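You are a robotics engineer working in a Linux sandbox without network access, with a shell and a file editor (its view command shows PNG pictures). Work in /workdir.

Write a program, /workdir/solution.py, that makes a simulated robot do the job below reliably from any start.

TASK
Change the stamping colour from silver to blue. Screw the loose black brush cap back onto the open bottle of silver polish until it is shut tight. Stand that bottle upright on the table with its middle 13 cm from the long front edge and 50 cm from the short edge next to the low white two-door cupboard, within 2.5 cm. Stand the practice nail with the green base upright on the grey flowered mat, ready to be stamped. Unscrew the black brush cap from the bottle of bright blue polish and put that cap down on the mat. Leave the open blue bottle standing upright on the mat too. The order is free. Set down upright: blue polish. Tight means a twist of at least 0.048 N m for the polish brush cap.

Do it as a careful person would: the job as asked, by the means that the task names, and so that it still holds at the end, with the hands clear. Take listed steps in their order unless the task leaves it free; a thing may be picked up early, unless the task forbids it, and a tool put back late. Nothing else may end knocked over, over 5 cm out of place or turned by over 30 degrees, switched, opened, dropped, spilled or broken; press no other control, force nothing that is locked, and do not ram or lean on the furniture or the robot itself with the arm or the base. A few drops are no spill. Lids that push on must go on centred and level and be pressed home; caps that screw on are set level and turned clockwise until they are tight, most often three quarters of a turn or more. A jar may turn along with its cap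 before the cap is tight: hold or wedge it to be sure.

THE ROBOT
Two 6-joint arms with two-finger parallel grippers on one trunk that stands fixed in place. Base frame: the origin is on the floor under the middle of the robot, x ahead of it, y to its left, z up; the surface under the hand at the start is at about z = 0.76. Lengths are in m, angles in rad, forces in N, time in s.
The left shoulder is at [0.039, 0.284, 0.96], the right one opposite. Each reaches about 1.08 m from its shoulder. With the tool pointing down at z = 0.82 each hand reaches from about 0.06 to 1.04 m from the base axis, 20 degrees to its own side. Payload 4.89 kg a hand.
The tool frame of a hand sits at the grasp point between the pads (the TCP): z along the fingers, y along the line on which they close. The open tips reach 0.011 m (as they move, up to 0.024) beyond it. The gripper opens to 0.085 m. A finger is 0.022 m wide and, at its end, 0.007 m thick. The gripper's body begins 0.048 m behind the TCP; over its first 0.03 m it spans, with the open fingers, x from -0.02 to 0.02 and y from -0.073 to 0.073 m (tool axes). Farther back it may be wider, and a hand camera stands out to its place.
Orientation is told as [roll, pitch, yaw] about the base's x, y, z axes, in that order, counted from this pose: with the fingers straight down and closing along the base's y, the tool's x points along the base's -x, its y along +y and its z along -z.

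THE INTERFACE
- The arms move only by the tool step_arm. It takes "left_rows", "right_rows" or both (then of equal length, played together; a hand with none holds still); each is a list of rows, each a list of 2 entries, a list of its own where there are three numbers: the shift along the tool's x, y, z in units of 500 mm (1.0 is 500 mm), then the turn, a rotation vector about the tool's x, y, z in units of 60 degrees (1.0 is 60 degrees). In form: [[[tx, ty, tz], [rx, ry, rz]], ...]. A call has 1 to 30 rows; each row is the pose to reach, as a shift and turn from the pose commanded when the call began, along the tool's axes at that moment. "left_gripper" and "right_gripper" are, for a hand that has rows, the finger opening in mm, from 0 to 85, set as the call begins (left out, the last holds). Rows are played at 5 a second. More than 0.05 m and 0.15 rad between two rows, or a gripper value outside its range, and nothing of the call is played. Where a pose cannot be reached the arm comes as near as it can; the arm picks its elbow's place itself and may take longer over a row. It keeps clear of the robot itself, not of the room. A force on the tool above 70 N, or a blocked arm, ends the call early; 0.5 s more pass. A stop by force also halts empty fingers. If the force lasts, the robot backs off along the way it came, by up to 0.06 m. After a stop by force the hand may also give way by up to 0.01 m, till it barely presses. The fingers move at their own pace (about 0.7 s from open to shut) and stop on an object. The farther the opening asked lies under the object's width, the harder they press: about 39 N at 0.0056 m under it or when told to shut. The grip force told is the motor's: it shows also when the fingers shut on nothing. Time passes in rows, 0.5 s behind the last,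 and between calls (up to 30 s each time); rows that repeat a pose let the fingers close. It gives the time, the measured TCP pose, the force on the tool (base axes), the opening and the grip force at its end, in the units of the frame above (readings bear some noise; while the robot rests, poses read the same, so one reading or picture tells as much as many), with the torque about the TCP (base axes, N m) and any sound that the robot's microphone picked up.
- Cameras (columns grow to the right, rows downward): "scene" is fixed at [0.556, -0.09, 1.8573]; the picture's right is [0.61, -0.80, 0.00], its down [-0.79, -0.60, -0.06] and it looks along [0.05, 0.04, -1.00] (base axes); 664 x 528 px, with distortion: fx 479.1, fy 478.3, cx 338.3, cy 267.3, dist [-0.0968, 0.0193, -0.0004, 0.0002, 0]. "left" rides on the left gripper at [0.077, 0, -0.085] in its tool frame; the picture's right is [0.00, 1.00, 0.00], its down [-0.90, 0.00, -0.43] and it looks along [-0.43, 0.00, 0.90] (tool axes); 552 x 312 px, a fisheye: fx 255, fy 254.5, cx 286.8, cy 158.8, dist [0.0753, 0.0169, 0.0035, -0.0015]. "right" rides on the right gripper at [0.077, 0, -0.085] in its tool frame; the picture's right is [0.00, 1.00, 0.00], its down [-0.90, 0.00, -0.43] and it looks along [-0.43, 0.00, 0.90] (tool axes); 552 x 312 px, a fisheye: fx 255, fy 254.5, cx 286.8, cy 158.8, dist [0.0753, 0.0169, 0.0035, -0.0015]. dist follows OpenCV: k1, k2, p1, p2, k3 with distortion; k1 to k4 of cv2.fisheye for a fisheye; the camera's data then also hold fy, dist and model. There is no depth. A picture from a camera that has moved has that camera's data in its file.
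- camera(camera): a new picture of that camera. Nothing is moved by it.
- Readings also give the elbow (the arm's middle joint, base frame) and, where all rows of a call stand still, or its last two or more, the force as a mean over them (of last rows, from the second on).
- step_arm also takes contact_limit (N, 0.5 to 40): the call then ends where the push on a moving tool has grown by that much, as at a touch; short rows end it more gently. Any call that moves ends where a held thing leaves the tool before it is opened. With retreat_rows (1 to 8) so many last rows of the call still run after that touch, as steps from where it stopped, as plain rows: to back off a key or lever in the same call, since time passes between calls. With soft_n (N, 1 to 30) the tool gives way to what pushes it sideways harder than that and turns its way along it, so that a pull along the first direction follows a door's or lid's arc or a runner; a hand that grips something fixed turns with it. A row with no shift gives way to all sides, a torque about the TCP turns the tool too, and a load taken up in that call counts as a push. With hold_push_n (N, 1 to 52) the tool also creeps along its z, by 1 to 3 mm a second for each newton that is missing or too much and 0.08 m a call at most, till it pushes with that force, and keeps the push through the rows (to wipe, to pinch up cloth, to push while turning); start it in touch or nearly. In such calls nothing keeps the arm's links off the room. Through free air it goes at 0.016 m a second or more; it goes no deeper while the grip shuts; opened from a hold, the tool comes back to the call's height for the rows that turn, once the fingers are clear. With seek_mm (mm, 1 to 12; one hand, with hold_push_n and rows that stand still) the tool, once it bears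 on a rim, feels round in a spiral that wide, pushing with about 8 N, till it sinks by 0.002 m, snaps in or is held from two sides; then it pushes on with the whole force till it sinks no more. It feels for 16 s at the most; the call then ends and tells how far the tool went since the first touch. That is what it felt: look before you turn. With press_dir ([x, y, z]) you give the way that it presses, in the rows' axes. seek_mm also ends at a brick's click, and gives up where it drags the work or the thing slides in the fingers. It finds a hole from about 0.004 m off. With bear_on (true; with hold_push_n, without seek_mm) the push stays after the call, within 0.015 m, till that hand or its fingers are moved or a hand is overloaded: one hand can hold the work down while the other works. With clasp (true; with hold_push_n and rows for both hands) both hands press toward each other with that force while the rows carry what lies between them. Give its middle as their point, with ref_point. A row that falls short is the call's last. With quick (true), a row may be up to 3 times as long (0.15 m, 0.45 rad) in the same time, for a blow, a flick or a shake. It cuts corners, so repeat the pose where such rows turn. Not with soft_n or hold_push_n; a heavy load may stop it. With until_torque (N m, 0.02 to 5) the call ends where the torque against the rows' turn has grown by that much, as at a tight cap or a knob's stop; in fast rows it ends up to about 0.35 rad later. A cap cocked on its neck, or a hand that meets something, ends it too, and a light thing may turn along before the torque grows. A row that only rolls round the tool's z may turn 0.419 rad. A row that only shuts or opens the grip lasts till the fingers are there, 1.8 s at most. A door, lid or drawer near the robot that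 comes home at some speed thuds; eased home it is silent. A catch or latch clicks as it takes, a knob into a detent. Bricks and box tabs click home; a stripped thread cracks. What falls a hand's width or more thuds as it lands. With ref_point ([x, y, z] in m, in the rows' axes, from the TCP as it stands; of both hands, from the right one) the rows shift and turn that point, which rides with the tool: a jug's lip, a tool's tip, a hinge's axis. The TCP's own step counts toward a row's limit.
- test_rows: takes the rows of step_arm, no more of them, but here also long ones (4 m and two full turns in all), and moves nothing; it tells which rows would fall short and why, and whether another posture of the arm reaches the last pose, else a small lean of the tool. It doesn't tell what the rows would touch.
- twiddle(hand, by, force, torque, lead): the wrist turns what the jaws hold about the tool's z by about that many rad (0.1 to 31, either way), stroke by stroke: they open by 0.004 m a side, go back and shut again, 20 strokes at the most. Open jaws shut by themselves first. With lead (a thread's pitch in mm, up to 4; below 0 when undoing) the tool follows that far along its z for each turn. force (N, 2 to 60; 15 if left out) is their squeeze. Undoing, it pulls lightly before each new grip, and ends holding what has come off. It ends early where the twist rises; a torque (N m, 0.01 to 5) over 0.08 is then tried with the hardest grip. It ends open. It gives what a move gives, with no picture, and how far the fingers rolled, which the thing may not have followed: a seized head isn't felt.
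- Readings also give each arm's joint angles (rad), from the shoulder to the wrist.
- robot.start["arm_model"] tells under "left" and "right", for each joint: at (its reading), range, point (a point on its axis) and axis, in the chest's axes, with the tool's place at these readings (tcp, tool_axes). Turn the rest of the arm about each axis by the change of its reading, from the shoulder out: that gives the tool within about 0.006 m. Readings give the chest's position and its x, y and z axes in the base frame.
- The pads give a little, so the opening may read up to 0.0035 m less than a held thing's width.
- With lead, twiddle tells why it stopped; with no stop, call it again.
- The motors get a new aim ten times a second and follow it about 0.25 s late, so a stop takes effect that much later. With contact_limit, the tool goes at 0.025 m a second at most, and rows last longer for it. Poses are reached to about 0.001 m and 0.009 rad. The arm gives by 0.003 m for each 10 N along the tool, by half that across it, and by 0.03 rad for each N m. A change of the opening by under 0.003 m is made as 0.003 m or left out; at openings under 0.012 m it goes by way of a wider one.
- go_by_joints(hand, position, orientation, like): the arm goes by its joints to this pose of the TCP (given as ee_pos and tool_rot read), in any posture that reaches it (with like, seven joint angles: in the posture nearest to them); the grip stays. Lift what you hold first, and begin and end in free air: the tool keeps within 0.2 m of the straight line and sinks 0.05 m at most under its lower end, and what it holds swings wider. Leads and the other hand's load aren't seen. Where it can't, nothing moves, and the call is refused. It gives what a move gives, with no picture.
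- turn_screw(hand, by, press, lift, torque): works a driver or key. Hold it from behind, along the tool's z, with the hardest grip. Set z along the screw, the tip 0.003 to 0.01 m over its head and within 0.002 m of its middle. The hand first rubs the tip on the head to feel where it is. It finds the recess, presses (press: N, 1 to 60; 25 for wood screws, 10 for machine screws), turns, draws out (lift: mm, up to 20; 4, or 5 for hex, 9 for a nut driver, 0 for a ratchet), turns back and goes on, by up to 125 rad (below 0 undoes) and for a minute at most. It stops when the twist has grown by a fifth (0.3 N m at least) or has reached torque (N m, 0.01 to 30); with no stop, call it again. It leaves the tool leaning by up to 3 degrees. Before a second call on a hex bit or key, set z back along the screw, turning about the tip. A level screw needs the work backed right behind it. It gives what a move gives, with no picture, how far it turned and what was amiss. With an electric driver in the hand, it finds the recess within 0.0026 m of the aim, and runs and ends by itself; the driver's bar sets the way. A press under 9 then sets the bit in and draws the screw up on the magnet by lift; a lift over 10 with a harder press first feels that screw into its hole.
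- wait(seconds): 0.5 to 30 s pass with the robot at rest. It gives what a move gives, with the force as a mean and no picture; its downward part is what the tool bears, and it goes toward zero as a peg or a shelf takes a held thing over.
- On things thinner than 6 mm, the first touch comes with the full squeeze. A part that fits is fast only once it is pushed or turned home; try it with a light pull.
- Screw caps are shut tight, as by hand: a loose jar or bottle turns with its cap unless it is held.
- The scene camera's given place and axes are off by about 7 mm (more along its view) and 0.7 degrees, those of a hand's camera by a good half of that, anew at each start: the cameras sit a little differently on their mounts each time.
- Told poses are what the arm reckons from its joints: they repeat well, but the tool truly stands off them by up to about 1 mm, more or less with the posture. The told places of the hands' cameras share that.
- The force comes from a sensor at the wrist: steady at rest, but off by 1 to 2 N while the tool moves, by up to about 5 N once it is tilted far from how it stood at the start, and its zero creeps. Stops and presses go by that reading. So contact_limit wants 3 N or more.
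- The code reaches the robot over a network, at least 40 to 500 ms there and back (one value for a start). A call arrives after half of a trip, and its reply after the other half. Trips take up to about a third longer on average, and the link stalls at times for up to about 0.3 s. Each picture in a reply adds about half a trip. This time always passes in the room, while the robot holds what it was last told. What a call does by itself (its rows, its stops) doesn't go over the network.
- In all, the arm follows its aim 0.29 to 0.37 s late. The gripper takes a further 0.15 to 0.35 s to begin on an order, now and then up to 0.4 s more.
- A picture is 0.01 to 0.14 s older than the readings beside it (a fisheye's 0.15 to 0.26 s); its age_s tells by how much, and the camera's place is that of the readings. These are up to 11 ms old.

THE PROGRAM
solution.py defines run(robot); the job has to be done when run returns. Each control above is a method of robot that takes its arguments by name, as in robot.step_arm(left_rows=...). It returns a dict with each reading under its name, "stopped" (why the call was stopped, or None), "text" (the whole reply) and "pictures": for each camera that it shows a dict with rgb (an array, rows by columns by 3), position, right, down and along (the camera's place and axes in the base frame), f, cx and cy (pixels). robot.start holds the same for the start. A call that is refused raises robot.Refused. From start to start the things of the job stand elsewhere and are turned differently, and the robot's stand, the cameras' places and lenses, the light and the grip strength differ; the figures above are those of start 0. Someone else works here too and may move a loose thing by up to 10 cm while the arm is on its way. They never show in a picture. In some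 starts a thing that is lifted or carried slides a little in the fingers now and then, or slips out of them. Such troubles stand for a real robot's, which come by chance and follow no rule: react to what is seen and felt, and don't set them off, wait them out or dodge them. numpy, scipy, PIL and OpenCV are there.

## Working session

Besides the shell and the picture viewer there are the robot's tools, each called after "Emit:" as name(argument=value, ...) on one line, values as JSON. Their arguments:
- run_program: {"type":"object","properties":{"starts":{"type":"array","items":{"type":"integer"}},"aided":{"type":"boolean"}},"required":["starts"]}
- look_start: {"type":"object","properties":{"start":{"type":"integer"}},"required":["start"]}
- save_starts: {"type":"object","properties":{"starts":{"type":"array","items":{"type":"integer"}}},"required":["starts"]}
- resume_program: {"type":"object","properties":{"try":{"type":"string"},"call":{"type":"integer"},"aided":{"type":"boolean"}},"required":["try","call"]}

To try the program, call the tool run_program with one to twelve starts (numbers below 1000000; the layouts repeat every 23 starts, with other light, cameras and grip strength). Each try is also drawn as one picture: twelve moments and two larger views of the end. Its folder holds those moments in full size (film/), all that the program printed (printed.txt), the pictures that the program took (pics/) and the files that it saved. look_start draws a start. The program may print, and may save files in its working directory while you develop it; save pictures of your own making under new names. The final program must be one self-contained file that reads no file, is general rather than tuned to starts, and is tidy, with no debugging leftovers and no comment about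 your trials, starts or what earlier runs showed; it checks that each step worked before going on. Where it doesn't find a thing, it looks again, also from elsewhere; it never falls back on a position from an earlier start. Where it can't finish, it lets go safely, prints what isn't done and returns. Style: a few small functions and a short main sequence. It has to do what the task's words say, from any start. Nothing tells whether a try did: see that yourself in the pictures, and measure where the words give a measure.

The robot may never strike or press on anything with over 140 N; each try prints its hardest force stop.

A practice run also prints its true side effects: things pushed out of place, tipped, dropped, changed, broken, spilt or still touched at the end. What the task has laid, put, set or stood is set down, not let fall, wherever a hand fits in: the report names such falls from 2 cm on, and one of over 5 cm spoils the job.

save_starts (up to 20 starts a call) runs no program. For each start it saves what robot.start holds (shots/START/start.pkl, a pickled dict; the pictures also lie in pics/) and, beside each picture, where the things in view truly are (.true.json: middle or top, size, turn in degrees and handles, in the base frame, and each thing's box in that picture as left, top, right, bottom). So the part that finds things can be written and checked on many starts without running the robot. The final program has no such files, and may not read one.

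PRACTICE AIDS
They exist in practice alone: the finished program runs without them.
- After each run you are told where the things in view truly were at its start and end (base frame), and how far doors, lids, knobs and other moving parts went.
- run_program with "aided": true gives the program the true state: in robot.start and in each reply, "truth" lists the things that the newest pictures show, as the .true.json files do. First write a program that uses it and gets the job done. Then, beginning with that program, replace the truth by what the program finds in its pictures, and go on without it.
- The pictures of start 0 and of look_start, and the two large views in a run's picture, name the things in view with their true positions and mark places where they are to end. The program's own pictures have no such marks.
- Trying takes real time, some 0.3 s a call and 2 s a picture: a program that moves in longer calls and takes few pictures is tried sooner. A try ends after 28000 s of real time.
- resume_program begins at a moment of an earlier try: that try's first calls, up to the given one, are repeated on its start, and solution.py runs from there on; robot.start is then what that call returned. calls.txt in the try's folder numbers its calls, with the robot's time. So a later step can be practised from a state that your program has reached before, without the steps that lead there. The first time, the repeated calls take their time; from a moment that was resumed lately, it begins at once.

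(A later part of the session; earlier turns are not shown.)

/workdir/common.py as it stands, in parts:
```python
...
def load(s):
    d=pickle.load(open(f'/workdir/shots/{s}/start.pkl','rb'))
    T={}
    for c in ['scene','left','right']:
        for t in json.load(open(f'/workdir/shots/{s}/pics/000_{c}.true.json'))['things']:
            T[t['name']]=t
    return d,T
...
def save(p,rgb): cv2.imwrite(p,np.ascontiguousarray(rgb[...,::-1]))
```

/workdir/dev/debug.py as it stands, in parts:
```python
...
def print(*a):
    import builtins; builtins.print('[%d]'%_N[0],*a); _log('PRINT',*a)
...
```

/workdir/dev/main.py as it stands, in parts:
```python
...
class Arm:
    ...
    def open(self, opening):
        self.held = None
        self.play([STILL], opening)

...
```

Emit:
run_program(starts=[119,120,121,122,123,124,125,126,127,128,129,130])

```text
start 119: the program ran to its end; ended at 811 s after 379 calls; force stops 0; side effects: none; picture: runs/026_start119/film.png
truly, at the start (base frame, m): silver stamping polish middle [0.461, 0.043, 0.783], turned 171.0 degrees; table front strip top [0.555, -0.1, 0.76], turned -90.0 degrees; practice nail on the green stand middle [0.87, 0.148, 0.777], turned 130.0 degrees; flowered work mat middle [0.848, -0.1, 0.761], turned -90.0 degrees; blue stamping polish middle [0.6, -0.25, 0.783], turned -90.0 degrees; sticky roll middle [0.64, 0.349, 0.783], turned to -0.0 degrees (shut 0.0, open 360.0); polish brush cap middle [0.765, -0.415, 0.798], turned -101.0 degrees; dotting tool middle [0.762, 0.281, 0.764], turned -4.0 degrees; clean-up brush middle [0.764, 0.323, 0.764], turned 3.0 degrees; practice nail on the yellow stand middle [0.755, 0.215, 0.777], turned -68.0 degrees; polish brush cap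 middle [0.77, -0.48, 0.798], turned -59.0 degrees; lint roller middle [0.64, 0.401, 0.783], turned -90.0 degrees; practice nail on the purple stand middle [0.822, 0.218, 0.777], turned -98.0 degrees; practice nail on the pink stand middle [0.75, 0.155, 0.777], turned -86.0 degrees; polish brush cap middle [0.835, -0.42, 0.798], turned -73.0 degrees; polish brush cap middle [0.825, -0.36, 0.798], turned -87.0 degrees
truly, at the end (base frame, m): silver stamping polish middle [0.557, 0.153, 0.783], turned 115.0 degrees; table front strip top [0.555, -0.1, 0.76], turned -90.0 degrees; practice nail on the green stand middle [0.754, -0.048, 0.778], turned 58.0 degrees; flowered work mat middle [0.848, -0.1, 0.761], turned -90.0 degrees; blue stamping polish middle [0.806, -0.259, 0.785], turned -55.0 degrees; lint roller middle [0.64, 0.401, 0.783], turned -90.0 degrees; sticky roll middle [0.64, 0.349, 0.783], turned to -0.0 degrees (shut 0.0, open 360.0); polish brush cap middle [0.557, 0.153, 0.798], turned -12.0 degrees; polish brush cap middle [0.765, -0.415, 0.798], turned -101.0 degrees; polish brush cap middle [0.77, -0.48, 0.798], turned -59.0 degrees; white stamping polish middle [0.765, -0.415, 0.783], turned -101.0 degrees; gel polish bottle middle [0.77, -0.48, 0.783], turned -59.0 degrees; clean-up brush middle [0.764, 0.323, 0.764], turned 3.0 degrees; polish brush cap middle [0.825, -0.36, 0.798], turned -87.0 degrees; polish brush cap middle [0.835, -0.42, 0.798], turned -73.0 degrees; dotting tool middle [0.762, 0.281, 0.764], turned -4.0 degrees
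truly, parts that move: sticky roll turns from 0 (shut) to 360 (open) degrees: -0 at the start, -0 to -0 on the way, -0 at the end; jelly stamper head slides from 0 (shut) to 4 (open) mm: -0 at the start, -0 to -0 on the way, -0 at the end; dispenser lid turns from 0 (shut) to 125 (open) degrees: 0 at the start, 0 to 0 on the way, 0 at the end; dryer fan turns from 0 (shut) to 360 (open) degrees: 0 at the start, 0 to 0 on the way, 0 at the end; dryer power key slides from 0 (shut) to 2 (open) mm: -0 at the start, -0 to -0 on the way, -0 at the end; long timer key slides from 0 (shut) to 2 (open) mm: -0 at the start, -0 to -0 on the way, -0 at the end
open_blue: the loose cap has slipped from the fingers
place_nail: the fingers did not get hold of it
Done.

start 120: the program ran to its end; ended at 846 s after 372 calls; force stops 0; side effects: none; picture: runs/026_start120/film.png
truly, at the start (base frame, m): silver stamping polish middle [0.564, -0.139, 0.783], turned 8.0 degrees; table front strip top [0.655, -0.05, 0.76], turned -90.0 degrees; practice nail on the green stand middle [0.965, 0.198, 0.777], turned -100.0 degrees; flowered work mat middle [0.948, -0.05, 0.761], turned -90.0 degrees; blue stamping polish middle [0.7, -0.2, 0.783], turned -90.0 degrees; polish brush cap middle [0.7, -0.2, 0.798], turned -90.0 degrees; practice nail on the pink stand middle [0.85, 0.205, 0.777], turned -86.0 degrees; practice nail on the white stand middle [0.84, 0.12, 0.778], turned -95.0 degrees; practice nail on the yellow stand middle [0.855, 0.265, 0.777], turned -68.0 degrees; practice nail on the grey stand middle [0.833, 0.065, 0.778], turned -78.0 degrees; sticky roll middle [0.74, 0.399, 0.783], turned to -0.0 degrees (shut 0.0, open 360.0);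 practice nail on the black stand middle [0.9, 0.125, 0.778], turned -104.0 degrees; dotting tool middle [0.862, 0.33, 0.764], turned -4.0 degrees; practice nail on the purple stand middle [0.922, 0.268, 0.777], turned -98.0 degrees; jelly stamper head middle [0.97, 0.115, 0.813], slid to -0.0 (shut 0.0, open 0.004); lint roller middle [0.74, 0.45, 0.783], turned -90.0 degrees
truly, at the end (base frame, m): silver stamping polish middle [0.658, 0.204, 0.783], turned -23.0 degrees; table front strip top [0.655, -0.05, 0.76], turned -90.0 degrees; practice nail on the green stand middle [0.858, 0.002, 0.778], turned -100.0 degrees; flowered work mat middle [0.948, -0.05, 0.761], turned -90.0 degrees; blue stamping polish middle [0.883, -0.189, 0.785], turned -51.0 degrees; polish brush cap middle [0.658, 0.204, 0.798], turned -4.0 degrees; sticky roll middle [0.74, 0.399, 0.783], turned to -0.0 degrees (shut 0.0, open 360.0); lint roller middle [0.74, 0.45, 0.783], turned -90.0 degrees; polish brush cap middle [0.865, -0.365, 0.798], turned -101.0 degrees; polish brush cap middle [0.87, -0.43, 0.798], turned -59.0 degrees
truly, parts that move: sticky roll turns from 0 (shut) to 360 (open) degrees: -0 at the start, -0 to -0 on the way, -0 at the end; jelly stamper head slides from 0 (shut) to 4 (open) mm: -0 at the start, -0 to -0 on the way, -0 at the end; dispenser lid turns from 0 (shut) to 125 (open) degrees: 0 at the start, 0 to 0 on the way, 0 at the end; dryer fan turns from 0 (shut) to 360 (open) degrees: 0 at the start, 0 to 0 on the way, 0 at the end
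Done.

start 121: the program ran to its end; ended at 711 s after 375 calls; force stops 0; side effects: none; picture: runs/026_start121/film.png
truly, at the start (base frame, m): silver stamping polish middle [0.576, 0.198, 0.783], turned -132.0 degrees; table front strip top [0.605, 0.0, 0.76], turned -90.0 degrees; practice nail on the green stand middle [0.912, 0.247, 0.777], turned 76.0 degrees; flowered work mat middle [0.898, 0.0, 0.761], turned -90.0 degrees; blue stamping polish middle [0.65, -0.15, 0.783], turned -90.0 degrees; sticky roll middle [0.69, 0.449, 0.783], turned to -0.0 degrees (shut 0.0, open 360.0); practice nail on the yellow stand middle [0.805, 0.315, 0.777], turned -68.0 degrees; practice nail on the pink stand middle [0.8, 0.255, 0.777], turned -86.0 degrees; polish brush cap middle [0.65, -0.15, 0.798], turned -90.0 degrees; dotting tool middle [0.812, 0.38, 0.764], turned -4.0 degrees; practice nail on the white stand middle [0.79, 0.17, 0.778], turned -95.0 degrees; lint roller middle [0.69, 0.5, 0.783], turned -90.0 degrees; clean-up brush middle [0.815, 0.423, 0.764], turned 3.0 degrees; practice nail on the purple stand middle [0.872, 0.318, 0.777], turned -98.0 degrees; practice nail on the black stand middle [0.85, 0.175, 0.778], turned -104.0 degrees; practice nail on the grey stand middle [0.783, 0.115, 0.778], turned -78.0 degrees
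truly, at the end (base frame, m): silver stamping polish middle [0.611, 0.252, 0.783], turned -105.0 degrees; table front strip top [0.605, 0.0, 0.76], turned -90.0 degrees; practice nail on the green stand middle [0.855, 0.108, 0.778], turned 48.0 degrees; flowered work mat middle [0.898, 0.0, 0.761], turned -90.0 degrees; blue stamping polish middle [0.829, -0.146, 0.785], turned -70.0 degrees; polish brush cap middle [0.611, 0.252, 0.798], turned -2.0 degrees; sticky roll middle [0.69, 0.449, 0.783], turned to -0.0 degrees (shut 0.0, open 360.0); lint roller middle [0.69, 0.5, 0.783], turned -90.0 degrees; polish brush cap middle [0.82, -0.38, 0.798], turned -59.0 degrees; polish brush cap middle [0.815, -0.315, 0.798], turned -101.0 degrees; gel polish bottle middle [0.82, -0.38, 0.783], turned -59.0 degrees; practice nail on the yellow stand middle [0.805, 0.315, 0.777], turned -68.0 degrees; white stamping polish middle [0.815, -0.315, 0.783], turned -101.0 degrees; clean-up brush middle [0.815, 0.423, 0.764], turned 3.0 degrees; dotting tool middle [0.812, 0.38, 0.764], turned -4.0 degrees; practice nail on the pink stand middle [0.8, 0.255, 0.777], turned -86.0 degrees
truly, parts that move: sticky roll turns from 0 (shut) to 360 (open) degrees: -0 at the start, -0 to -0 on the way, -0 at the end; jelly stamper head slides from 0 (shut) to 4 (open) mm: -0 at the start, -0 to -0 on the way, -0 at the end; dispenser lid turns from 0 (shut) to 125 (open) degrees: 0 at the start, 0 to 0 on the way, 0 at the end; dryer fan turns from 0 (shut) to 360 (open) degrees: 0 at the start, 0 to 0 on the way, 0 at the end
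place_nail: the fingers did not get hold of it
Done.

start 122: the program ran to its end; ended at 731 s after 374 calls; force stops 0; side effects: none; picture: runs/026_start122/film.png
truly, at the start (base frame, m): silver stamping polish middle [0.543, -0.195, 0.783], turned -120.0 degrees; table front strip top [0.555, 0.0, 0.76], turned -90.0 degrees; practice nail on the green stand middle [0.872, 0.277, 0.777], turned 104.0 degrees; flowered work mat middle [0.848, 0.0, 0.761], turned -90.0 degrees; blue stamping polish middle [0.6, -0.15, 0.783], turned -90.0 degrees; polish brush cap middle [0.6, -0.15, 0.798], turned -90.0 degrees; polish brush cap middle [0.765, -0.315, 0.798], turned -101.0 degrees; practice nail on the pink stand middle [0.75, 0.255, 0.777], turned -86.0 degrees; practice nail on the yellow stand middle [0.755, 0.315, 0.777], turned -68.0 degrees; practice nail on the white stand middle [0.74, 0.17, 0.778], turned -95.0 degrees; sticky roll middle [0.64, 0.449, 0.783], turned to -0.0 degrees (shut 0.0, open 360.0); polish brush cap middle [0.77, -0.38, 0.798], turned -59.0 degrees; polish brush cap middle [0.825, -0.26, 0.798], turned -87.0 degrees; white stamping polish middle [0.765, -0.315, 0.783], turned -101.0 degrees; practice nail on the grey stand middle [0.733, 0.115, 0.778], turned -78.0 degrees; polish brush cap middle [0.835, -0.32, 0.798], turned -73.0 degrees
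truly, at the end (base frame, m): silver stamping polish middle [0.556, 0.253, 0.783], turned -139.0 degrees; table front strip top [0.555, 0.0, 0.76], turned -90.0 degrees; practice nail on the green stand middle [0.758, 0.043, 0.778], turned 80.0 degrees; flowered work mat middle [0.847, 0.003, 0.761], turned -90.0 degrees; blue stamping polish middle [0.776, -0.146, 0.785], turned -85.0 degrees; polish brush cap middle [0.556, 0.253, 0.798], turned 2.0 degrees; sticky roll middle [0.64, 0.449, 0.783], turned to -0.0 degrees (shut 0.0, open 360.0); lint roller middle [0.64, 0.5, 0.783], turned -90.0 degrees; polish brush cap middle [0.77, -0.38, 0.798], turned -59.0 degrees; polish brush cap middle [0.765, -0.315, 0.798], turned -101.0 degrees; gel polish bottle middle [0.77, -0.38, 0.783], turned -59.0 degrees; practice nail on the yellow stand middle [0.755, 0.315, 0.777], turned -68.0 degrees; white stamping polish middle [0.765, -0.315, 0.783], turned -101.0 degrees; clean-up brush middle [0.765, 0.423, 0.764], turned 3.0 degrees; dotting tool middle [0.762, 0.38, 0.764], turned -4.0 degrees; practice nail on the pink stand middle [0.75, 0.255, 0.777], turned -86.0 degrees
truly, parts that move: sticky roll turns from 0 (shut) to 360 (open) degrees: -0 at the start, -0 to -0 on the way, -0 at the end; jelly stamper head slides from 0 (shut) to 4 (open) mm: -0 at the start, -0 to -0 on the way, -0 at the end; dispenser lid turns from 0 (shut) to 125 (open) degrees: 0 at the start, 0 to 0 on the way, 0 at the end; dryer fan turns from 0 (shut) to 360 (open) degrees: 0 at the start, 0 to 0 on the way, 0 at the end
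Done.

start 123: the program ran to its end; ended at 956 s after 414 calls; force stops 0; side effects: none; picture: runs/026_start123/film.png
truly, at the start (base frame, m): silver stamping polish middle [0.542, 0.045, 0.783], turned -61.0 degrees; table front strip top [0.605, -0.1, 0.76], turned -90.0 degrees; practice nail on the green stand middle [0.934, 0.152, 0.777], turned 45.0 degrees; flowered work mat middle [0.898, -0.1, 0.761], turned -90.0 degrees; blue stamping polish middle [0.65, -0.25, 0.783], turned -90.0 degrees; polish brush cap middle [0.65, -0.25, 0.798], turned -90.0 degrees; sticky roll middle [0.69, 0.349, 0.783], turned to -0.0 degrees (shut 0.0, open 360.0); practice nail on the pink stand middle [0.8, 0.155, 0.777], turned -86.0 degrees; practice nail on the yellow stand middle [0.805, 0.215, 0.777], turned -68.0 degrees; practice nail on the white stand middle [0.79, 0.07, 0.778], turned -95.0 degrees; practice nail on the grey stand middle [0.783, 0.015, 0.778], turned -78.0 degrees; dotting tool middle [0.812, 0.28, 0.764], turned -4.0 degrees; lint roller middle [0.69, 0.4, 0.783], turned -90.0 degrees; practice nail on the black stand middle [0.85, 0.075, 0.778], turned -104.0 degrees; practice nail on the purple stand middle [0.872, 0.218, 0.777], turned -98.0 degrees; clean-up brush middle [0.814, 0.323, 0.764], turned 3.0 degrees
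truly, at the end (base frame, m): silver stamping polish middle [0.61, 0.15, 0.783], turned -117.0 degrees; table front strip top [0.605, -0.1, 0.76], turned -90.0 degrees; practice nail on the green stand middle [0.803, -0.05, 0.778], turned 43.0 degrees; flowered work mat middle [0.898, -0.1, 0.761], turned -90.0 degrees; blue stamping polish middle [0.825, -0.246, 0.785], turned -109.0 degrees; lint roller middle [0.69, 0.4, 0.783], turned -90.0 degrees; sticky roll middle [0.69, 0.349, 0.783], turned to -0.0 degrees (shut 0.0, open 360.0); polish brush cap middle [0.61, 0.15, 0.798], turned -16.0 degrees; polish brush cap middle [0.815, -0.415, 0.798], turned -101.0 degrees; polish brush cap middle [0.82, -0.48, 0.798], turned -59.0 degrees; white stamping polish middle [0.815, -0.415, 0.783], turned -101.0 degrees; gel polish bottle middle [0.82, -0.48, 0.783], turned -59.0 degrees; clean-up brush middle [0.814, 0.323, 0.764], turned 3.0 degrees; polish brush cap middle [0.875, -0.36, 0.798], turned -87.0 degrees; dotting tool middle [0.812, 0.28, 0.764], turned -4.0 degrees; polish brush cap middle [0.885, -0.42, 0.798], turned -73.0 degrees
truly, parts that move: sticky roll turns from 0 (shut) to 360 (open) degrees: -0 at the start, -0 to -0 on the way, -0 at the end; jelly stamper head slides from 0 (shut) to 4 (open) mm: -0 at the start, -0 to -0 on the way, -0 at the end; dispenser lid turns from 0 (shut) to 125 (open) degrees: 0 at the start, 0 to 0 on the way, 0 at the end; dryer fan turns from 0 (shut) to 360 (open) degrees: 0 at the start, 0 to 0 on the way, 0 at the end; dryer power key slides from 0 (shut) to 2 (open) mm: -0 at the start, -0 to -0 on the way, -0 at the end
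place_blue: the blue bottle has slipped from the fingers
Done.

start 124: the program ran to its end; ended at 756 s after 351 calls; force stops 0; side effects: none; picture: runs/026_start124/film.png
truly, at the start (base frame, m): silver stamping polish middle [0.605, -0.048, 0.783], turned -12.0 degrees; table front strip top [0.655, -0.05, 0.76], turned -90.0 degrees; practice nail on the green stand middle [0.954, 0.197, 0.777], turned 41.0 degrees; flowered work mat middle [0.948, -0.05, 0.761], turned -90.0 degrees; blue stamping polish middle [0.7, -0.2, 0.783], turned -90.0 degrees; polish brush cap middle [0.7, -0.2, 0.798], turned -90.0 degrees; polish brush cap middle [0.865, -0.365, 0.798], turned -101.0 degrees; polish brush cap middle [0.87, -0.43, 0.798], turned -59.0 degrees; white stamping polish middle [0.865, -0.365, 0.783], turned -101.0 degrees; polish brush cap middle [0.925, -0.31, 0.798], turned -87.0 degrees; polish brush cap middle [0.935, -0.37, 0.798], turned -73.0 degrees; gel polish bottle middle [0.87, -0.43, 0.783], turned -59.0 degrees; black stamping polish middle [0.925, -0.31, 0.783], turned -87.0 degrees; top coat bottle middle [0.935, -0.37, 0.783], turned -73.0 degrees; sticky roll middle [0.74, 0.399, 0.783], turned to -0.0 degrees (shut 0.0, open 360.0); dispenser lid middle [1.038, -0.325, 0.858], turned to 0.0 degrees (shut 0.0, open 125.0)
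truly, at the end (base frame, m): silver stamping polish middle [0.656, 0.201, 0.783], turned -47.0 degrees; table front strip top [0.655, -0.05, 0.76], turned -90.0 degrees; practice nail on the green stand middle [0.855, -0.009, 0.778], turned 76.0 degrees; flowered work mat middle [0.948, -0.051, 0.761], turned -90.0 degrees; blue stamping polish middle [0.877, -0.196, 0.785], turned -66.0 degrees; polish brush cap middle [0.656, 0.201, 0.798], turned -5.0 degrees; sticky roll middle [0.74, 0.399, 0.783], turned to -0.0 degrees (shut 0.0, open 360.0); lint roller middle [0.74, 0.45, 0.783], turned -90.0 degrees; polish brush cap middle [0.865, -0.365, 0.798], turned -101.0 degrees; polish brush cap middle [0.87, -0.43, 0.798], turned -59.0 degrees; white stamping polish middle [0.865, -0.365, 0.783], turned -101.0 degrees; gel polish bottle middle [0.87, -0.43, 0.783], turned -59.0 degrees
truly, parts that move: sticky roll turns from 0 (shut) to 360 (open) degrees: -0 at the start, -0 to -0 on the way, -0 at the end; dispenser lid turns from 0 (shut) to 125 (open) degrees: 0 at the start, 0 to 0 on the way, 0 at the end; jelly stamper head slides from 0 (shut) to 4 (open) mm: -0 at the start, -0 to -0 on the way, -0 at the end; dryer fan turns from 0 (shut) to 360 (open) degrees: 0 at the start, 0 to 0 on the way, 0 at the end
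Done.

start 125: the program ran to its end; ended at 714 s after 345 calls; force stops 0; side effects: none; picture: runs/026_start125/film.png
truly, at the start (base frame, m): silver stamping polish middle [0.571, 0.1, 0.783], turned -25.0 degrees; table front strip top [0.605, -0.1, 0.76], turned -90.0 degrees; practice nail on the green stand middle [0.899, 0.159, 0.777], turned -35.0 degrees; flowered work mat middle [0.898, -0.1, 0.761], turned -90.0 degrees; blue stamping polish middle [0.65, -0.25, 0.783], turned -90.0 degrees; polish brush cap middle [0.65, -0.25, 0.798], turned -90.0 degrees; sticky roll middle [0.69, 0.349, 0.783], turned to -0.0 degrees (shut 0.0, open 360.0); polish brush cap middle [0.815, -0.415, 0.798], turned -101.0 degrees; lint roller middle [0.69, 0.4, 0.783], turned -90.0 degrees; polish brush cap middle [0.875, -0.36, 0.798], turned -87.0 degrees; white stamping polish middle [0.815, -0.415, 0.783], turned -101.0 degrees; practice nail on the yellow stand middle [0.805, 0.215, 0.777], turned -68.0 degrees; practice nail on the pink stand middle [0.8, 0.155, 0.777], turned -86.0 degrees; practice nail on the grey stand middle [0.783, 0.015, 0.778], turned -78.0 degrees; polish brush cap middle [0.891, -0.115, 0.77], turned 32.0 degrees; polish brush cap middle [0.82, -0.48, 0.798], turned -59.0 degrees
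truly, at the end (base frame, m): silver stamping polish middle [0.607, 0.153, 0.783], turned -4.0 degrees; table front strip top [0.605, -0.1, 0.76], turned -90.0 degrees; practice nail on the green stand middle [0.804, -0.056, 0.778], turned -5.0 degrees; flowered work mat middle [0.898, -0.1, 0.761], turned -90.0 degrees; blue stamping polish middle [0.825, -0.245, 0.785], turned -69.0 degrees; lint roller middle [0.69, 0.4, 0.783], turned -90.0 degrees; sticky roll middle [0.69, 0.349, 0.783], turned to -0.0 degrees (shut 0.0, open 360.0); polish brush cap middle [0.607, 0.153, 0.798], turned -14.0 degrees; polish brush cap middle [0.815, -0.415, 0.798], turned -101.0 degrees; polish brush cap middle [0.82, -0.48, 0.798], turned -59.0 degrees; white stamping polish middle [0.815, -0.415, 0.783], turned -101.0 degrees; gel polish bottle middle [0.82, -0.48, 0.783], turned -59.0 degrees; clean-up brush middle [0.814, 0.323, 0.764], turned 3.0 degrees; dotting tool middle [0.812, 0.28, 0.764], turned -4.0 degrees; polish brush cap middle [0.875, -0.36, 0.798], turned -87.0 degrees; polish brush cap middle [0.885, -0.42, 0.798], turned -73.0 degrees
truly, parts that move: sticky roll turns from 0 (shut) to 360 (open) degrees: -0 at the start, -0 to -0 on the way, -0 at the end; jelly stamper head slides from 0 (shut) to 4 (open) mm: -0 at the start, -0 to -0 on the way, -0 at the end; dispenser lid turns from 0 (shut) to 125 (open) degrees: 0 at the start, 0 to 0 on the way, 0 at the end; dryer fan turns from 0 (shut) to 360 (open) degrees: 0 at the start, 0 to 0 on the way, 0 at the end
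Done.

start 126: the program ran to its end; ended at 806 s after 375 calls; force stops 0; side effects: none; picture: runs/026_start126/film.png
truly, at the start (base frame, m): silver stamping polish middle [0.597, 0.197, 0.783], turned 176.0 degrees; table front strip top [0.555, 0.0, 0.76], turned -90.0 degrees; practice nail on the green stand middle [0.865, 0.258, 0.777], turned -90.0 degrees; flowered work mat middle [0.848, 0.0, 0.761], turned -90.0 degrees; blue stamping polish middle [0.6, -0.15, 0.783], turned -90.0 degrees; polish brush cap middle [0.6, -0.15, 0.798], turned -90.0 degrees; sticky roll middle [0.64, 0.449, 0.783], turned to -0.0 degrees (shut 0.0, open 360.0); lint roller middle [0.64, 0.5, 0.783], turned -90.0 degrees; dotting tool middle [0.762, 0.38, 0.764], turned -4.0 degrees; practice nail on the yellow stand middle [0.755, 0.315, 0.777], turned -68.0 degrees; clean-up brush middle [0.765, 0.423, 0.764], turned 3.0 degrees; practice nail on the pink stand middle [0.75, 0.255, 0.777], turned -86.0 degrees; practice nail on the purple stand middle [0.822, 0.318, 0.777], turned -98.0 degrees; polish brush cap middle [0.765, -0.315, 0.798], turned -101.0 degrees; practice nail on the white stand middle [0.74, 0.17, 0.778], turned -95.0 degrees; white stamping polish middle [0.765, -0.315, 0.783], turned -101.0 degrees
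truly, at the end (base frame, m): silver stamping polish middle [0.558, 0.251, 0.783], turned -161.0 degrees; table front strip top [0.555, 0.0, 0.76], turned -90.0 degrees; practice nail on the green stand middle [0.754, 0.036, 0.778], turned -100.0 degrees; flowered work mat middle [0.848, -0.001, 0.761], turned -90.0 degrees; blue stamping polish middle [0.776, -0.14, 0.785], turned -84.0 degrees; polish brush cap middle [0.558, 0.251, 0.798], turned -3.0 degrees; sticky roll middle [0.64, 0.449, 0.783], turned to -0.0 degrees (shut 0.0, open 360.0); lint roller middle [0.64, 0.5, 0.783], turned -90.0 degrees; polish brush cap middle [0.77, -0.38, 0.798], turned -59.0 degrees; polish brush cap middle [0.765, -0.315, 0.798], turned -101.0 degrees; gel polish bottle middle [0.77, -0.38, 0.783], turned -59.0 degrees; practice nail on the yellow stand middle [0.755, 0.315, 0.777], turned -68.0 degrees; white stamping polish middle [0.765, -0.315, 0.783], turned -101.0 degrees; clean-up brush middle [0.765, 0.423, 0.764], turned 3.0 degrees; dotting tool middle [0.762, 0.38, 0.764], turned -4.0 degrees; practice nail on the pink stand middle [0.75, 0.255, 0.777], turned -86.0 degrees
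truly, parts that move: sticky roll turns from 0 (shut) to 360 (open) degrees: -0 at the start, -0 to -0 on the way, -0 at the end; jelly stamper head slides from 0 (shut) to 4 (open) mm: -0 at the start, -0 to -0 on the way, -0 at the end; dispenser lid turns from 0 (shut) to 125 (open) degrees: 0 at the start, 0 to 0 on the way, 0 at the end; dryer fan turns from 0 (shut) to 360 (open) degrees: 0 at the start, 0 to 0 on the way, 0 at the end
Done.

start 127: the program ran to its end; ended at 968 s after 547 calls; force stops 0; side effects: none; picture: runs/026_start127/film.png
truly, at the start (base frame, m): silver stamping polish middle [0.566, -0.219, 0.783], turned 145.0 degrees; table front strip top [0.605, -0.05, 0.76], turned -90.0 degrees; practice nail on the green stand middle [0.928, 0.204, 0.777], turned 5.0 degrees; flowered work mat middle [0.898, -0.05, 0.761], turned -90.0 degrees; blue stamping polish middle [0.65, -0.2, 0.783], turned -90.0 degrees; polish brush cap middle [0.65, -0.2, 0.798], turned -90.0 degrees; sticky roll middle [0.69, 0.399, 0.783], turned to -0.0 degrees (shut 0.0, open 360.0); practice nail on the yellow stand middle [0.805, 0.265, 0.777], turned -68.0 degrees; practice nail on the pink stand middle [0.8, 0.205, 0.777], turned -86.0 degrees; dotting tool middle [0.812, 0.33, 0.764], turned -4.0 degrees; lint roller middle [0.69, 0.45, 0.783], turned -90.0 degrees; practice nail on the white stand middle [0.79, 0.12, 0.778], turned -95.0 degrees; polish brush cap middle [0.815, -0.365, 0.798], turned -101.0 degrees; clean-up brush middle [0.814, 0.373, 0.764], turned 3.0 degrees; practice nail on the purple stand middle [0.872, 0.268, 0.777], turned -98.0 degrees; practice nail on the black stand middle [0.85, 0.125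, 0.778], turned -104.0 degrees
truly, at the end (base frame, m): silver stamping polish middle [0.61, 0.201, 0.783], turned 123.0 degrees; table front strip top [0.605, -0.05, 0.76], turned -90.0 degrees; practice nail on the green stand middle [0.802, -0.04, 0.778], turned 60.0 degrees; flowered work mat middle [0.898, -0.05, 0.761], turned -90.0 degrees; blue stamping polish middle [0.824, -0.198, 0.785], turned -71.0 degrees; sticky roll middle [0.69, 0.399, 0.783], turned to -0.0 degrees (shut 0.0, open 360.0); lint roller middle [0.69, 0.45, 0.783], turned -90.0 degrees; polish brush cap middle [0.61, 0.201, 0.798], turned -5.0 degrees; polish brush cap middle [0.815, -0.365, 0.798], turned -101.0 degrees; polish brush cap middle [0.82, -0.43, 0.798], turned -59.0 degrees; white stamping polish middle [0.815, -0.365, 0.783], turned -101.0 degrees; gel polish bottle middle [0.82, -0.43, 0.783], turned -59.0 degrees; clean-up brush middle [0.814, 0.373, 0.764], turned 3.0 degrees; practice nail on the yellow stand middle [0.805, 0.265, 0.777], turned -68.0 degrees; dotting tool middle [0.812, 0.33, 0.764], turned -4.0 degrees; polish brush cap middle [0.885, -0.37, 0.798], turned -73.0 degrees
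truly, parts that move: sticky roll turns from 0 (shut) to 360 (open) degrees: -0 at the start, -0 to -0 on the way, -0 at the end; jelly stamper head slides from 0 (shut) to 4 (open) mm: -0 at the start, -0 to -0 on the way, -0 at the end; dispenser lid turns from 0 (shut) to 125 (open) degrees: 0 at the start, 0 to 0 on the way, 0 at the end; dryer fan turns from 0 (shut) to 360 (open) degrees: 0 at the start, 0 to 0 on the way, 0 at the end; dryer power key slides from 0 (shut) to 2 (open) mm: -0 at the start, -0 to -0 on the way, -0 at the end
open_blue: the cap does not come off
open_blue: the cap does not come off
open_blue: the cap does not come off
Done.

start 128: the program ran to its end; ended at 740 s after 348 calls; force stops 0; side effects: none; picture: runs/026_start128/film.png
truly, at the start (base frame, m): silver stamping polish middle [0.564, -0.182, 0.783], turned 130.0 degrees; table front strip top [0.655, -0.05, 0.76], turned -90.0 degrees; practice nail on the green stand middle [0.975, 0.226, 0.777], turned 143.0 degrees; flowered work mat middle [0.948, -0.05, 0.761], turned -90.0 degrees; blue stamping polish middle [0.7, -0.2, 0.783], turned -90.0 degrees; polish brush cap middle [0.865, -0.365, 0.798], turned -101.0 degrees; polish brush cap middle [0.87, -0.43, 0.798], turned -59.0 degrees; polish brush cap middle [0.7, -0.2, 0.798], turned -90.0 degrees; white stamping polish middle [0.865, -0.365, 0.783], turned -101.0 degrees; gel polish bottle middle [0.87, -0.43, 0.783], turned -59.0 degrees; sticky roll middle [0.74, 0.399, 0.783], turned to -0.0 degrees (shut 0.0, open 360.0); polish brush cap middle [0.935, -0.37, 0.798], turned -73.0 degrees; practice nail on the pink stand middle [0.85, 0.205, 0.777], turned -86.0 degrees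; polish brush cap middle [0.925, -0.31, 0.798], turned -87.0 degrees; practice nail on the yellow stand middle [0.855, 0.265, 0.777], turned -68.0 degrees; practice nail on the white stand middle [0.84, 0.12, 0.778], turned -95.0 degrees
truly, at the end (base frame, m): silver stamping polish middle [0.655, 0.205, 0.783], turned 99.0 degrees; table front strip top [0.655, -0.05, 0.76], turned -90.0 degrees; practice nail on the green stand middle [0.956, 0.064, 0.778], turned 163.0 degrees; flowered work mat middle [0.948, -0.05, 0.761], turned -90.0 degrees; blue stamping polish middle [0.88, -0.201, 0.785], turned -67.0 degrees; polish brush cap middle [0.655, 0.205, 0.798], turned -9.0 degrees; sticky roll middle [0.74, 0.399, 0.783], turned to -0.0 degrees (shut 0.0, open 360.0); lint roller middle [0.74, 0.451, 0.783], turned -90.0 degrees; polish brush cap middle [0.865, -0.365, 0.798], turned -101.0 degrees; polish brush cap middle [0.87, -0.43, 0.798], turned -59.0 degrees; white stamping polish middle [0.865, -0.365, 0.783], turned -101.0 degrees
truly, parts that move: sticky roll turns from 0 (shut) to 360 (open) degrees: -0 at the start, -0 to -0 on the way, -0 at the end; jelly stamper head slides from 0 (shut) to 4 (open) mm: -0 at the start, -0 to -0 on the way, -0 at the end; dispenser lid turns from 0 (shut) to 125 (open) degrees: 0 at the start, 0 to 0 on the way, 0 at the end; dryer fan turns from 0 (shut) to 360 (open) degrees: 0 at the start, 0 to 0 on the way, 0 at the end
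Done.

start 129: the program ran to its end; ended at 686 s after 356 calls; force stops 0; side effects: none; picture: runs/026_start129/film.png
truly, at the start (base frame, m): silver stamping polish middle [0.577, -0.112, 0.783], turned -137.0 degrees; table front strip top [0.605, -0.05, 0.76], turned -90.0 degrees; practice nail on the green stand middle [0.921, 0.19, 0.777], turned -9.0 degrees; flowered work mat middle [0.898, -0.05, 0.761], turned -90.0 degrees; blue stamping polish middle [0.65, -0.2, 0.783], turned -90.0 degrees; polish brush cap middle [0.65, -0.2, 0.798], turned -90.0 degrees; polish brush cap middle [0.815, -0.365, 0.798], turned -101.0 degrees; polish brush cap middle [0.82, -0.43, 0.798], turned -59.0 degrees; white stamping polish middle [0.815, -0.365, 0.783], turned -101.0 degrees; gel polish bottle middle [0.82, -0.43, 0.783], turned -59.0 degrees; polish brush cap middle [0.875, -0.31, 0.798], turned -87.0 degrees; polish brush cap middle [0.885, -0.37, 0.798], turned -73.0 degrees; black stamping polish middle [0.875, -0.31, 0.783], turned -87.0 degrees; top coat bottle middle [0.885, -0.37, 0.783], turned -73.0 degrees; sticky roll middle [0.69, 0.399, 0.783], turned to -0.0 degrees (shut 0.0, open 360.0); practice nail on the white stand middle [0.79, 0.12, 0.778], turned -95.0 degrees
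truly, at the end (base frame, m): silver stamping polish middle [0.606, 0.201, 0.783], turned -179.0 degrees; table front strip top [0.605, -0.05, 0.76], turned -90.0 degrees; practice nail on the green stand middle [0.932, 0.046, 0.778], turned 70.0 degrees; flowered work mat middle [0.898, -0.05, 0.761], turned -90.0 degrees; blue stamping polish middle [0.818, -0.194, 0.785], turned -72.0 degrees; sticky roll middle [0.69, 0.399, 0.783], turned to -0.0 degrees (shut 0.0, open 360.0); lint roller middle [0.69, 0.45, 0.783], turned -90.0 degrees; polish brush cap middle [0.606, 0.201, 0.798], turned -16.0 degrees; polish brush cap middle [0.815, -0.365, 0.798], turned -101.0 degrees; polish brush cap middle [0.82, -0.43, 0.798], turned -59.0 degrees; white stamping polish middle [0.815, -0.365, 0.783], turned -101.0 degrees; gel polish bottle middle [0.82, -0.43, 0.783], turned -59.0 degrees; clean-up brush middle [0.814, 0.373, 0.764], turned 3.0 degrees; practice nail on the yellow stand middle [0.805, 0.265, 0.777], turned -68.0 degrees; dotting tool middle [0.812, 0.33, 0.764], turned -4.0 degrees; polish brush cap middle [0.885, -0.37, 0.798], turned -73.0 degrees
truly, parts that move: sticky roll turns from 0 (shut) to 360 (open) degrees: -0 at the start, -0 to -0 on the way, -0 at the end; jelly stamper head slides from 0 (shut) to 4 (open) mm: -0 at the start, -0 to -0 on the way, -0 at the end; dispenser lid turns from 0 (shut) to 125 (open) degrees: 0 at the start, 0 to 0 on the way, 0 at the end; dryer fan turns from 0 (shut) to 360 (open) degrees: 0 at the start, 0 to 0 on the way, 0 at the end
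Done.

start 130: the program ran to its end; ended at 789 s after 356 calls; force stops 0; side effects: none; picture: runs/026_start130/film.png
truly, at the start (base frame, m): silver stamping polish middle [0.747, 0.137, 0.783], turned -33.0 degrees; table front strip top [0.655, -0.1, 0.76], turned -90.0 degrees; practice nail on the green stand middle [0.973, 0.147, 0.777], turned -167.0 degrees; flowered work mat middle [0.948, -0.1, 0.761], turned -90.0 degrees; blue stamping polish middle [0.7, -0.25, 0.783], turned -90.0 degrees; polish brush cap middle [0.7, -0.25, 0.798], turned -90.0 degrees; sticky roll middle [0.74, 0.349, 0.783], turned to -0.0 degrees (shut 0.0, open 360.0); lint roller middle [0.74, 0.4, 0.783], turned -90.0 degrees; practice nail on the yellow stand middle [0.855, 0.215, 0.777], turned -68.0 degrees; dotting tool middle [0.862, 0.28, 0.764], turned -4.0 degrees; clean-up brush middle [0.864, 0.323, 0.764], turned 3.0 degrees; practice nail on the pink stand middle [0.85, 0.155, 0.777], turned -86.0 degrees
truly, at the end (base frame, m): silver stamping polish middle [0.657, 0.152, 0.783], turned -8.0 degrees; table front strip top [0.655, -0.1, 0.76], turned -90.0 degrees; practice nail on the green stand middle [0.853, -0.05, 0.778], turned -101.0 degrees; flowered work mat middle [0.948, -0.1, 0.761], turned -90.0 degrees; blue stamping polish middle [0.87, -0.24, 0.785], turned -63.0 degrees; lint roller middle [0.74, 0.4, 0.783], turned -90.0 degrees; sticky roll middle [0.74, 0.349, 0.783], turned to -0.0 degrees (shut 0.0, open 360.0); polish brush cap middle [0.657, 0.152, 0.798], turned -7.0 degrees; polish brush cap middle [0.865, -0.415, 0.798], turned -101.0 degrees; polish brush cap middle [0.87, -0.48, 0.798], turned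 -59.0 degrees; white stamping polish middle [0.865, -0.415, 0.783], turned -101.0 degrees
truly, parts that move: sticky roll turns from 0 (shut) to 360 (open) degrees: -0 at the start, -0 to -0 on the way, -0 at the end; jelly stamper head slides from 0 (shut) to 4 (open) mm: -0 at the start, -0 to -0 on the way, -0 at the end; dispenser lid turns from 0 (shut) to 125 (open) degrees: 0 at the start, 0 to 0 on the way, 0 at the end; dryer fan turns from 0 (shut) to 360 (open) degrees: 0 at the start, 0 to 0 on the way, 0 at the end
Done.
```

```bash
cd /workdir; cmp dev/main.py solution.py && echo same; ls runs/026_start127 ; ls runs/026_start127/pics | tail -30; head -3 runs/026_start127/calls.txt | cut -c1-400; cat runs/026_start127/pics/$(ls runs/026_start127/pics | grep json | tail -1) | head -c 900
```

```text
same
calls.txt
film
film.png
pics
printed.txt
solution.py
566_right.json
566_right.png
568_right.json
568_right.png
570_right.json
570_right.png
573_left.json
573_left.png
575_left.json
575_left.png
577_left.json
577_left.png
580_right.json
580_right.png
582_right.json
582_right.png
584_right.json
584_right.png
587_right.json
587_right.png
589_right.json
589_right.png
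591_right.json
591_right.png
593_right.json
593_right.png
595_right.json
595_right.png
597_right.json
597_right.png
1 1.8 s step_arm
2 4.6 s step_arm
3 4.7 s camera
{"position": [0.8126, -0.1151, 0.9852], "right": [-0.9919, -0.1268, -0.0058], "down": [-0.117, 0.8968, 0.4267], "along": [-0.0489, 0.4239, -0.9044], "f": 255.0, "cx": 286.8, "cy": 158.8, "fy": 254.5, "dist": [0.0753, 0.0169, 0.0035, -0.0015], "model": "fisheye", "age_s": 0.201}
```

```bash
cd /workdir; cat > dev/finals.py <<'E'
"""final close looks (silver, cap, blue, nail) of runs without debug hooks, from their pics/ folder"""
import sys,glob,os,json; sys.path.insert(0,'/workdir/dev')
import cv2,numpy as np
from common import grid as tile,save
rows=[]
for r in sorted(glob.glob('/workdir/runs/'+sys.argv[1]+'*')):
    P=[p for p in sorted(glob.glob(r+'/pics/*.png'),key=lambda p:int(os.path.basename(p).split('_')[0])) if 'scene' not in p]
    calls=[l.split() for l in open(r+'/calls.txt')]
    n=sum(c[-1]=='camera' for c in calls)
    # pictures asked for with camera(): a move's own picture is followed by a camera picture from the same place
    meta=[json.load(open(p[:-3]+'json')) for p in P]
    keep=[p for i,p in enumerate(P) if i and np.linalg.norm(np.subtract(meta[i]['position'],meta[i-1]['position']))<0.002]
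    last=keep[-12:]
    ims=[cv2.imread(last[k])[20:180,207:367,::-1] for k in (1,4,7,10)]
    row=np.ascontiguousarray(np.hstack(ims)); cv2.putText(row,os.path.basename(r)[4:],(2,12),0,0.45,(255,0,0),1); rows.append(row)
save('/workdir/view/a.png',tile(rows,2))
E
python dev/finals.py 026
```

```text
Traceback (most recent call last):
  File "/workdir/dev/finals.py", line 14, in <module>
    ims=[cv2.imread(last[k])[20:180,207:367,::-1] for k in (1,4,7,10)]
                    ~~~~^^^
IndexError: list index out of range
```

View /workdir/view/a.png

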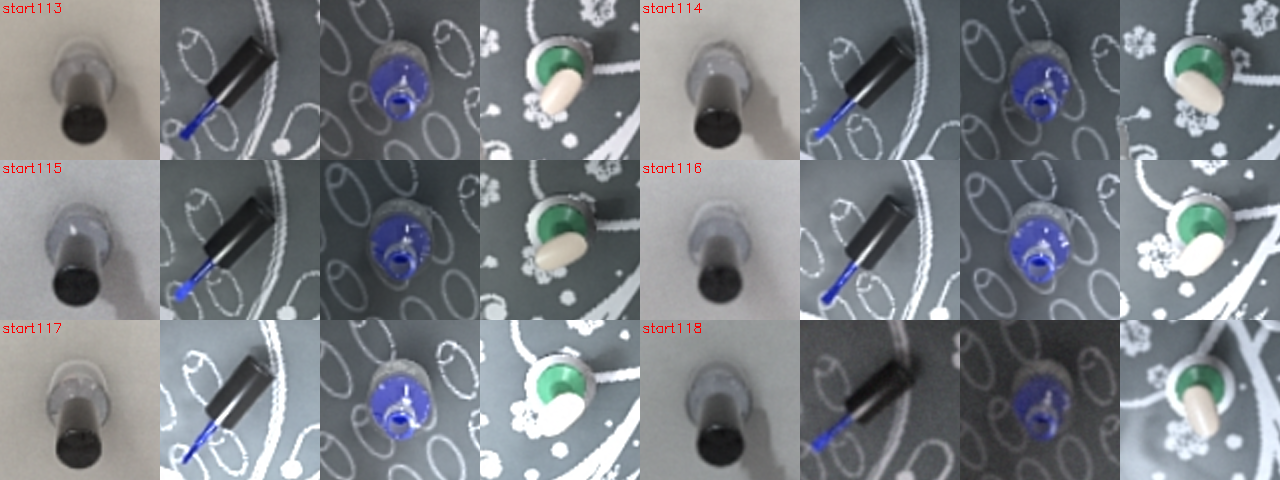

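```bash
cd /workdir; ls runs/026_start127/pics | grep png | wc -l; grep -c camera runs/026_start127/calls.txt; cat > dev/finals.py <<'E'
"""final close looks (silver, cap, blue, nail) of runs without debug hooks, from their pics/ folder"""
import sys,glob,os,json; sys.path.insert(0,'/workdir/dev')
import cv2,numpy as np
from common import grid as tile,save
rows=[]
for r in sorted(glob.glob('/workdir/runs/'+sys.argv[1]+'*')):
    P=[p for p in sorted(glob.glob(r+'/pics/*.png'),key=lambda p:int(os.path.basename(p).split('_')[0])) if 'scene' not in p]
    last=P[-12:]
    ims=[cv2.imread(last[k])[20:180,207:367,::-1] for k in (1,4,7,10)]
    row=np.ascontiguousarray(np.hstack(ims)); cv2.putText(row,os.path.basename(r)[4:],(2,12),0,0.45,(255,0,0),1); rows.append(row)
save('/workdir/view/a.png',tile(rows,2))
E
python dev/finals.py 026
```

```text
144
141
```

View /workdir/view/a.png

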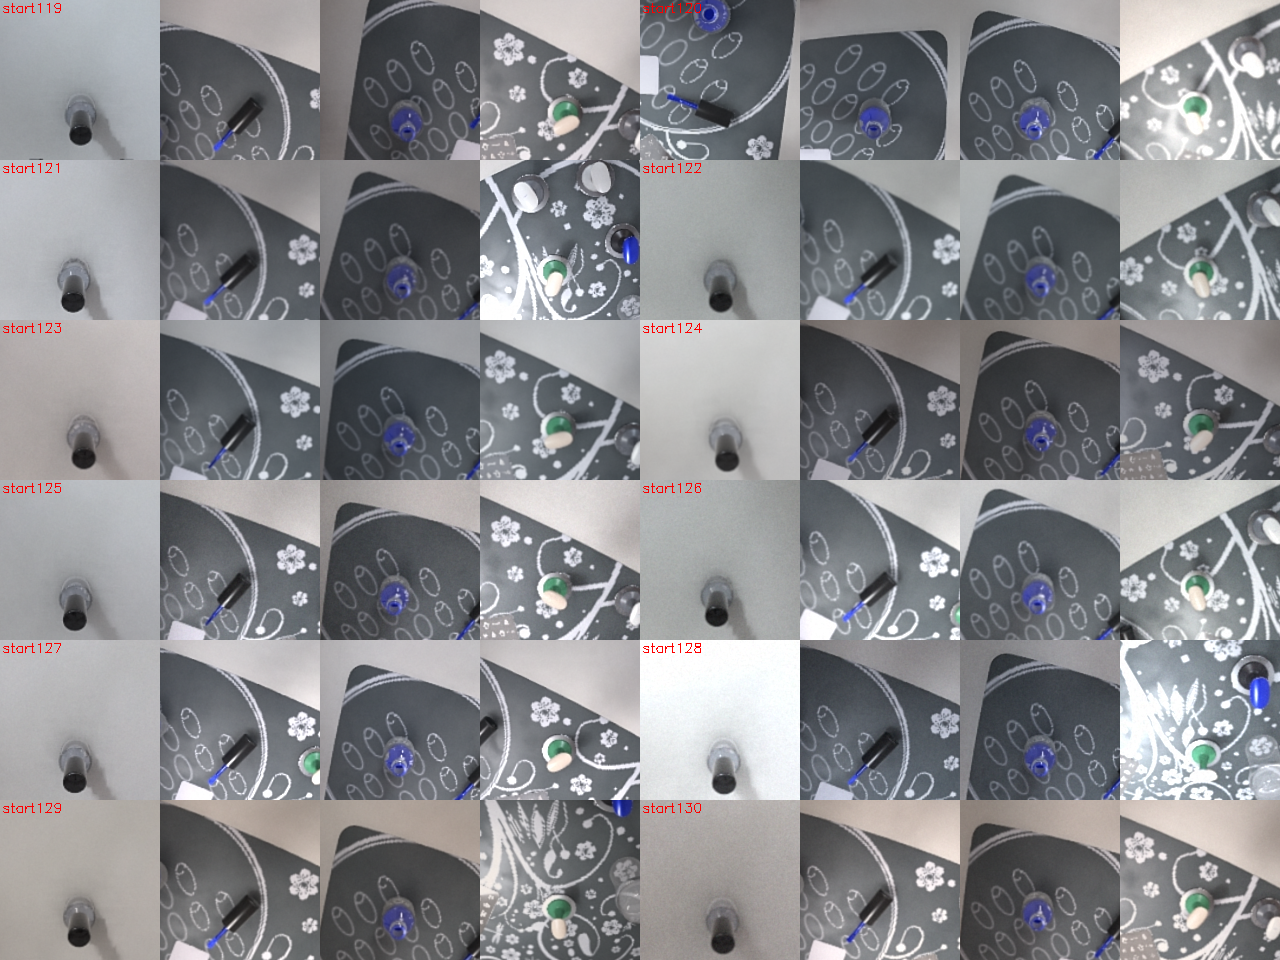

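```bash
cd /workdir; python - <<'E'
import sys,glob,os,json; sys.path.insert(0,'dev')
import cv2,numpy as np
from common import grid as tile,save
r='runs/026_start127'
P=[p for p in sorted(glob.glob(r+'/pics/*.png'),key=lambda p:int(os.path.basename(p).split('_')[0]))][3:]
C=[l.split() for l in open(r+'/calls.txt')]
cams=[c for c in C if c[-1]=='camera']
ims=[];out=[]
for p,c in zip(P,cams):
    m=json.load(open(p[:-3]+'json'))
    if 195<int(c[0])<470:
        out.append('%s:%s%s'%(c[0],os.path.basename(p).split('_')[1][0],'(%.4f)'%m['position'][2]))
        if 'right' in p and m['position'][2]<0.9:
            im=np.ascontiguousarray(cv2.imread(p)[90:260,227:347,::-1]); cv2.putText(im,c[0],(2,12),0,0.45,(255,0,0),1); ims.append(im)
print(' '.join(out))
save('view/a.png',tile(ims,10))
E
```

```text
198:r(0.8870) 199:l(0.9709) 201:r(0.8870) 202:l(0.9715) 211:r(0.8870) 212:l(0.9714) 214:r(0.8870) 215:l(0.9714) 224:r(0.8867) 225:l(0.9721) 227:r(0.8866) 228:l(0.9713) 241:l(0.9842) 243:l(0.9843) 245:l(0.9843) 249:r(0.8964) 253:r(0.8868) 254:l(0.9711) 256:r(0.8868) 257:l(0.9715) 266:r(0.8870) 267:l(0.9709) 269:r(0.8870) 270:l(0.9719) 279:r(0.8876) 280:l(0.9720) 282:r(0.8876) 283:l(0.9716) 297:l(0.9847) 299:l(0.9839) 301:l(0.9841) 305:r(0.8967) 309:r(0.8861) 310:l(0.9715) 312:r(0.8861) 313:l(0.9717) 322:r(0.8866) 323:l(0.9708) 325:r(0.8866) 326:l(0.9715) 335:r(0.8864) 336:l(0.9715) 338:r(0.8864) 339:l(0.9714) 353:l(0.9837) 355:l(0.9840) 357:l(0.9844) 361:r(0.8965) 365:r(0.8872) 366:l(0.9713) 368:r(0.8872) 369:l(0.9713) 378:r(0.8874) 379:l(0.9713) 381:r(0.8874) 382:l(0.9712) 391:r(0.8879) 392:l(0.9717) 445:r(0.8876) 446:l(0.9715) 464:r(0.9847) 466:r(0.9852) 468:r(0.9844)
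```

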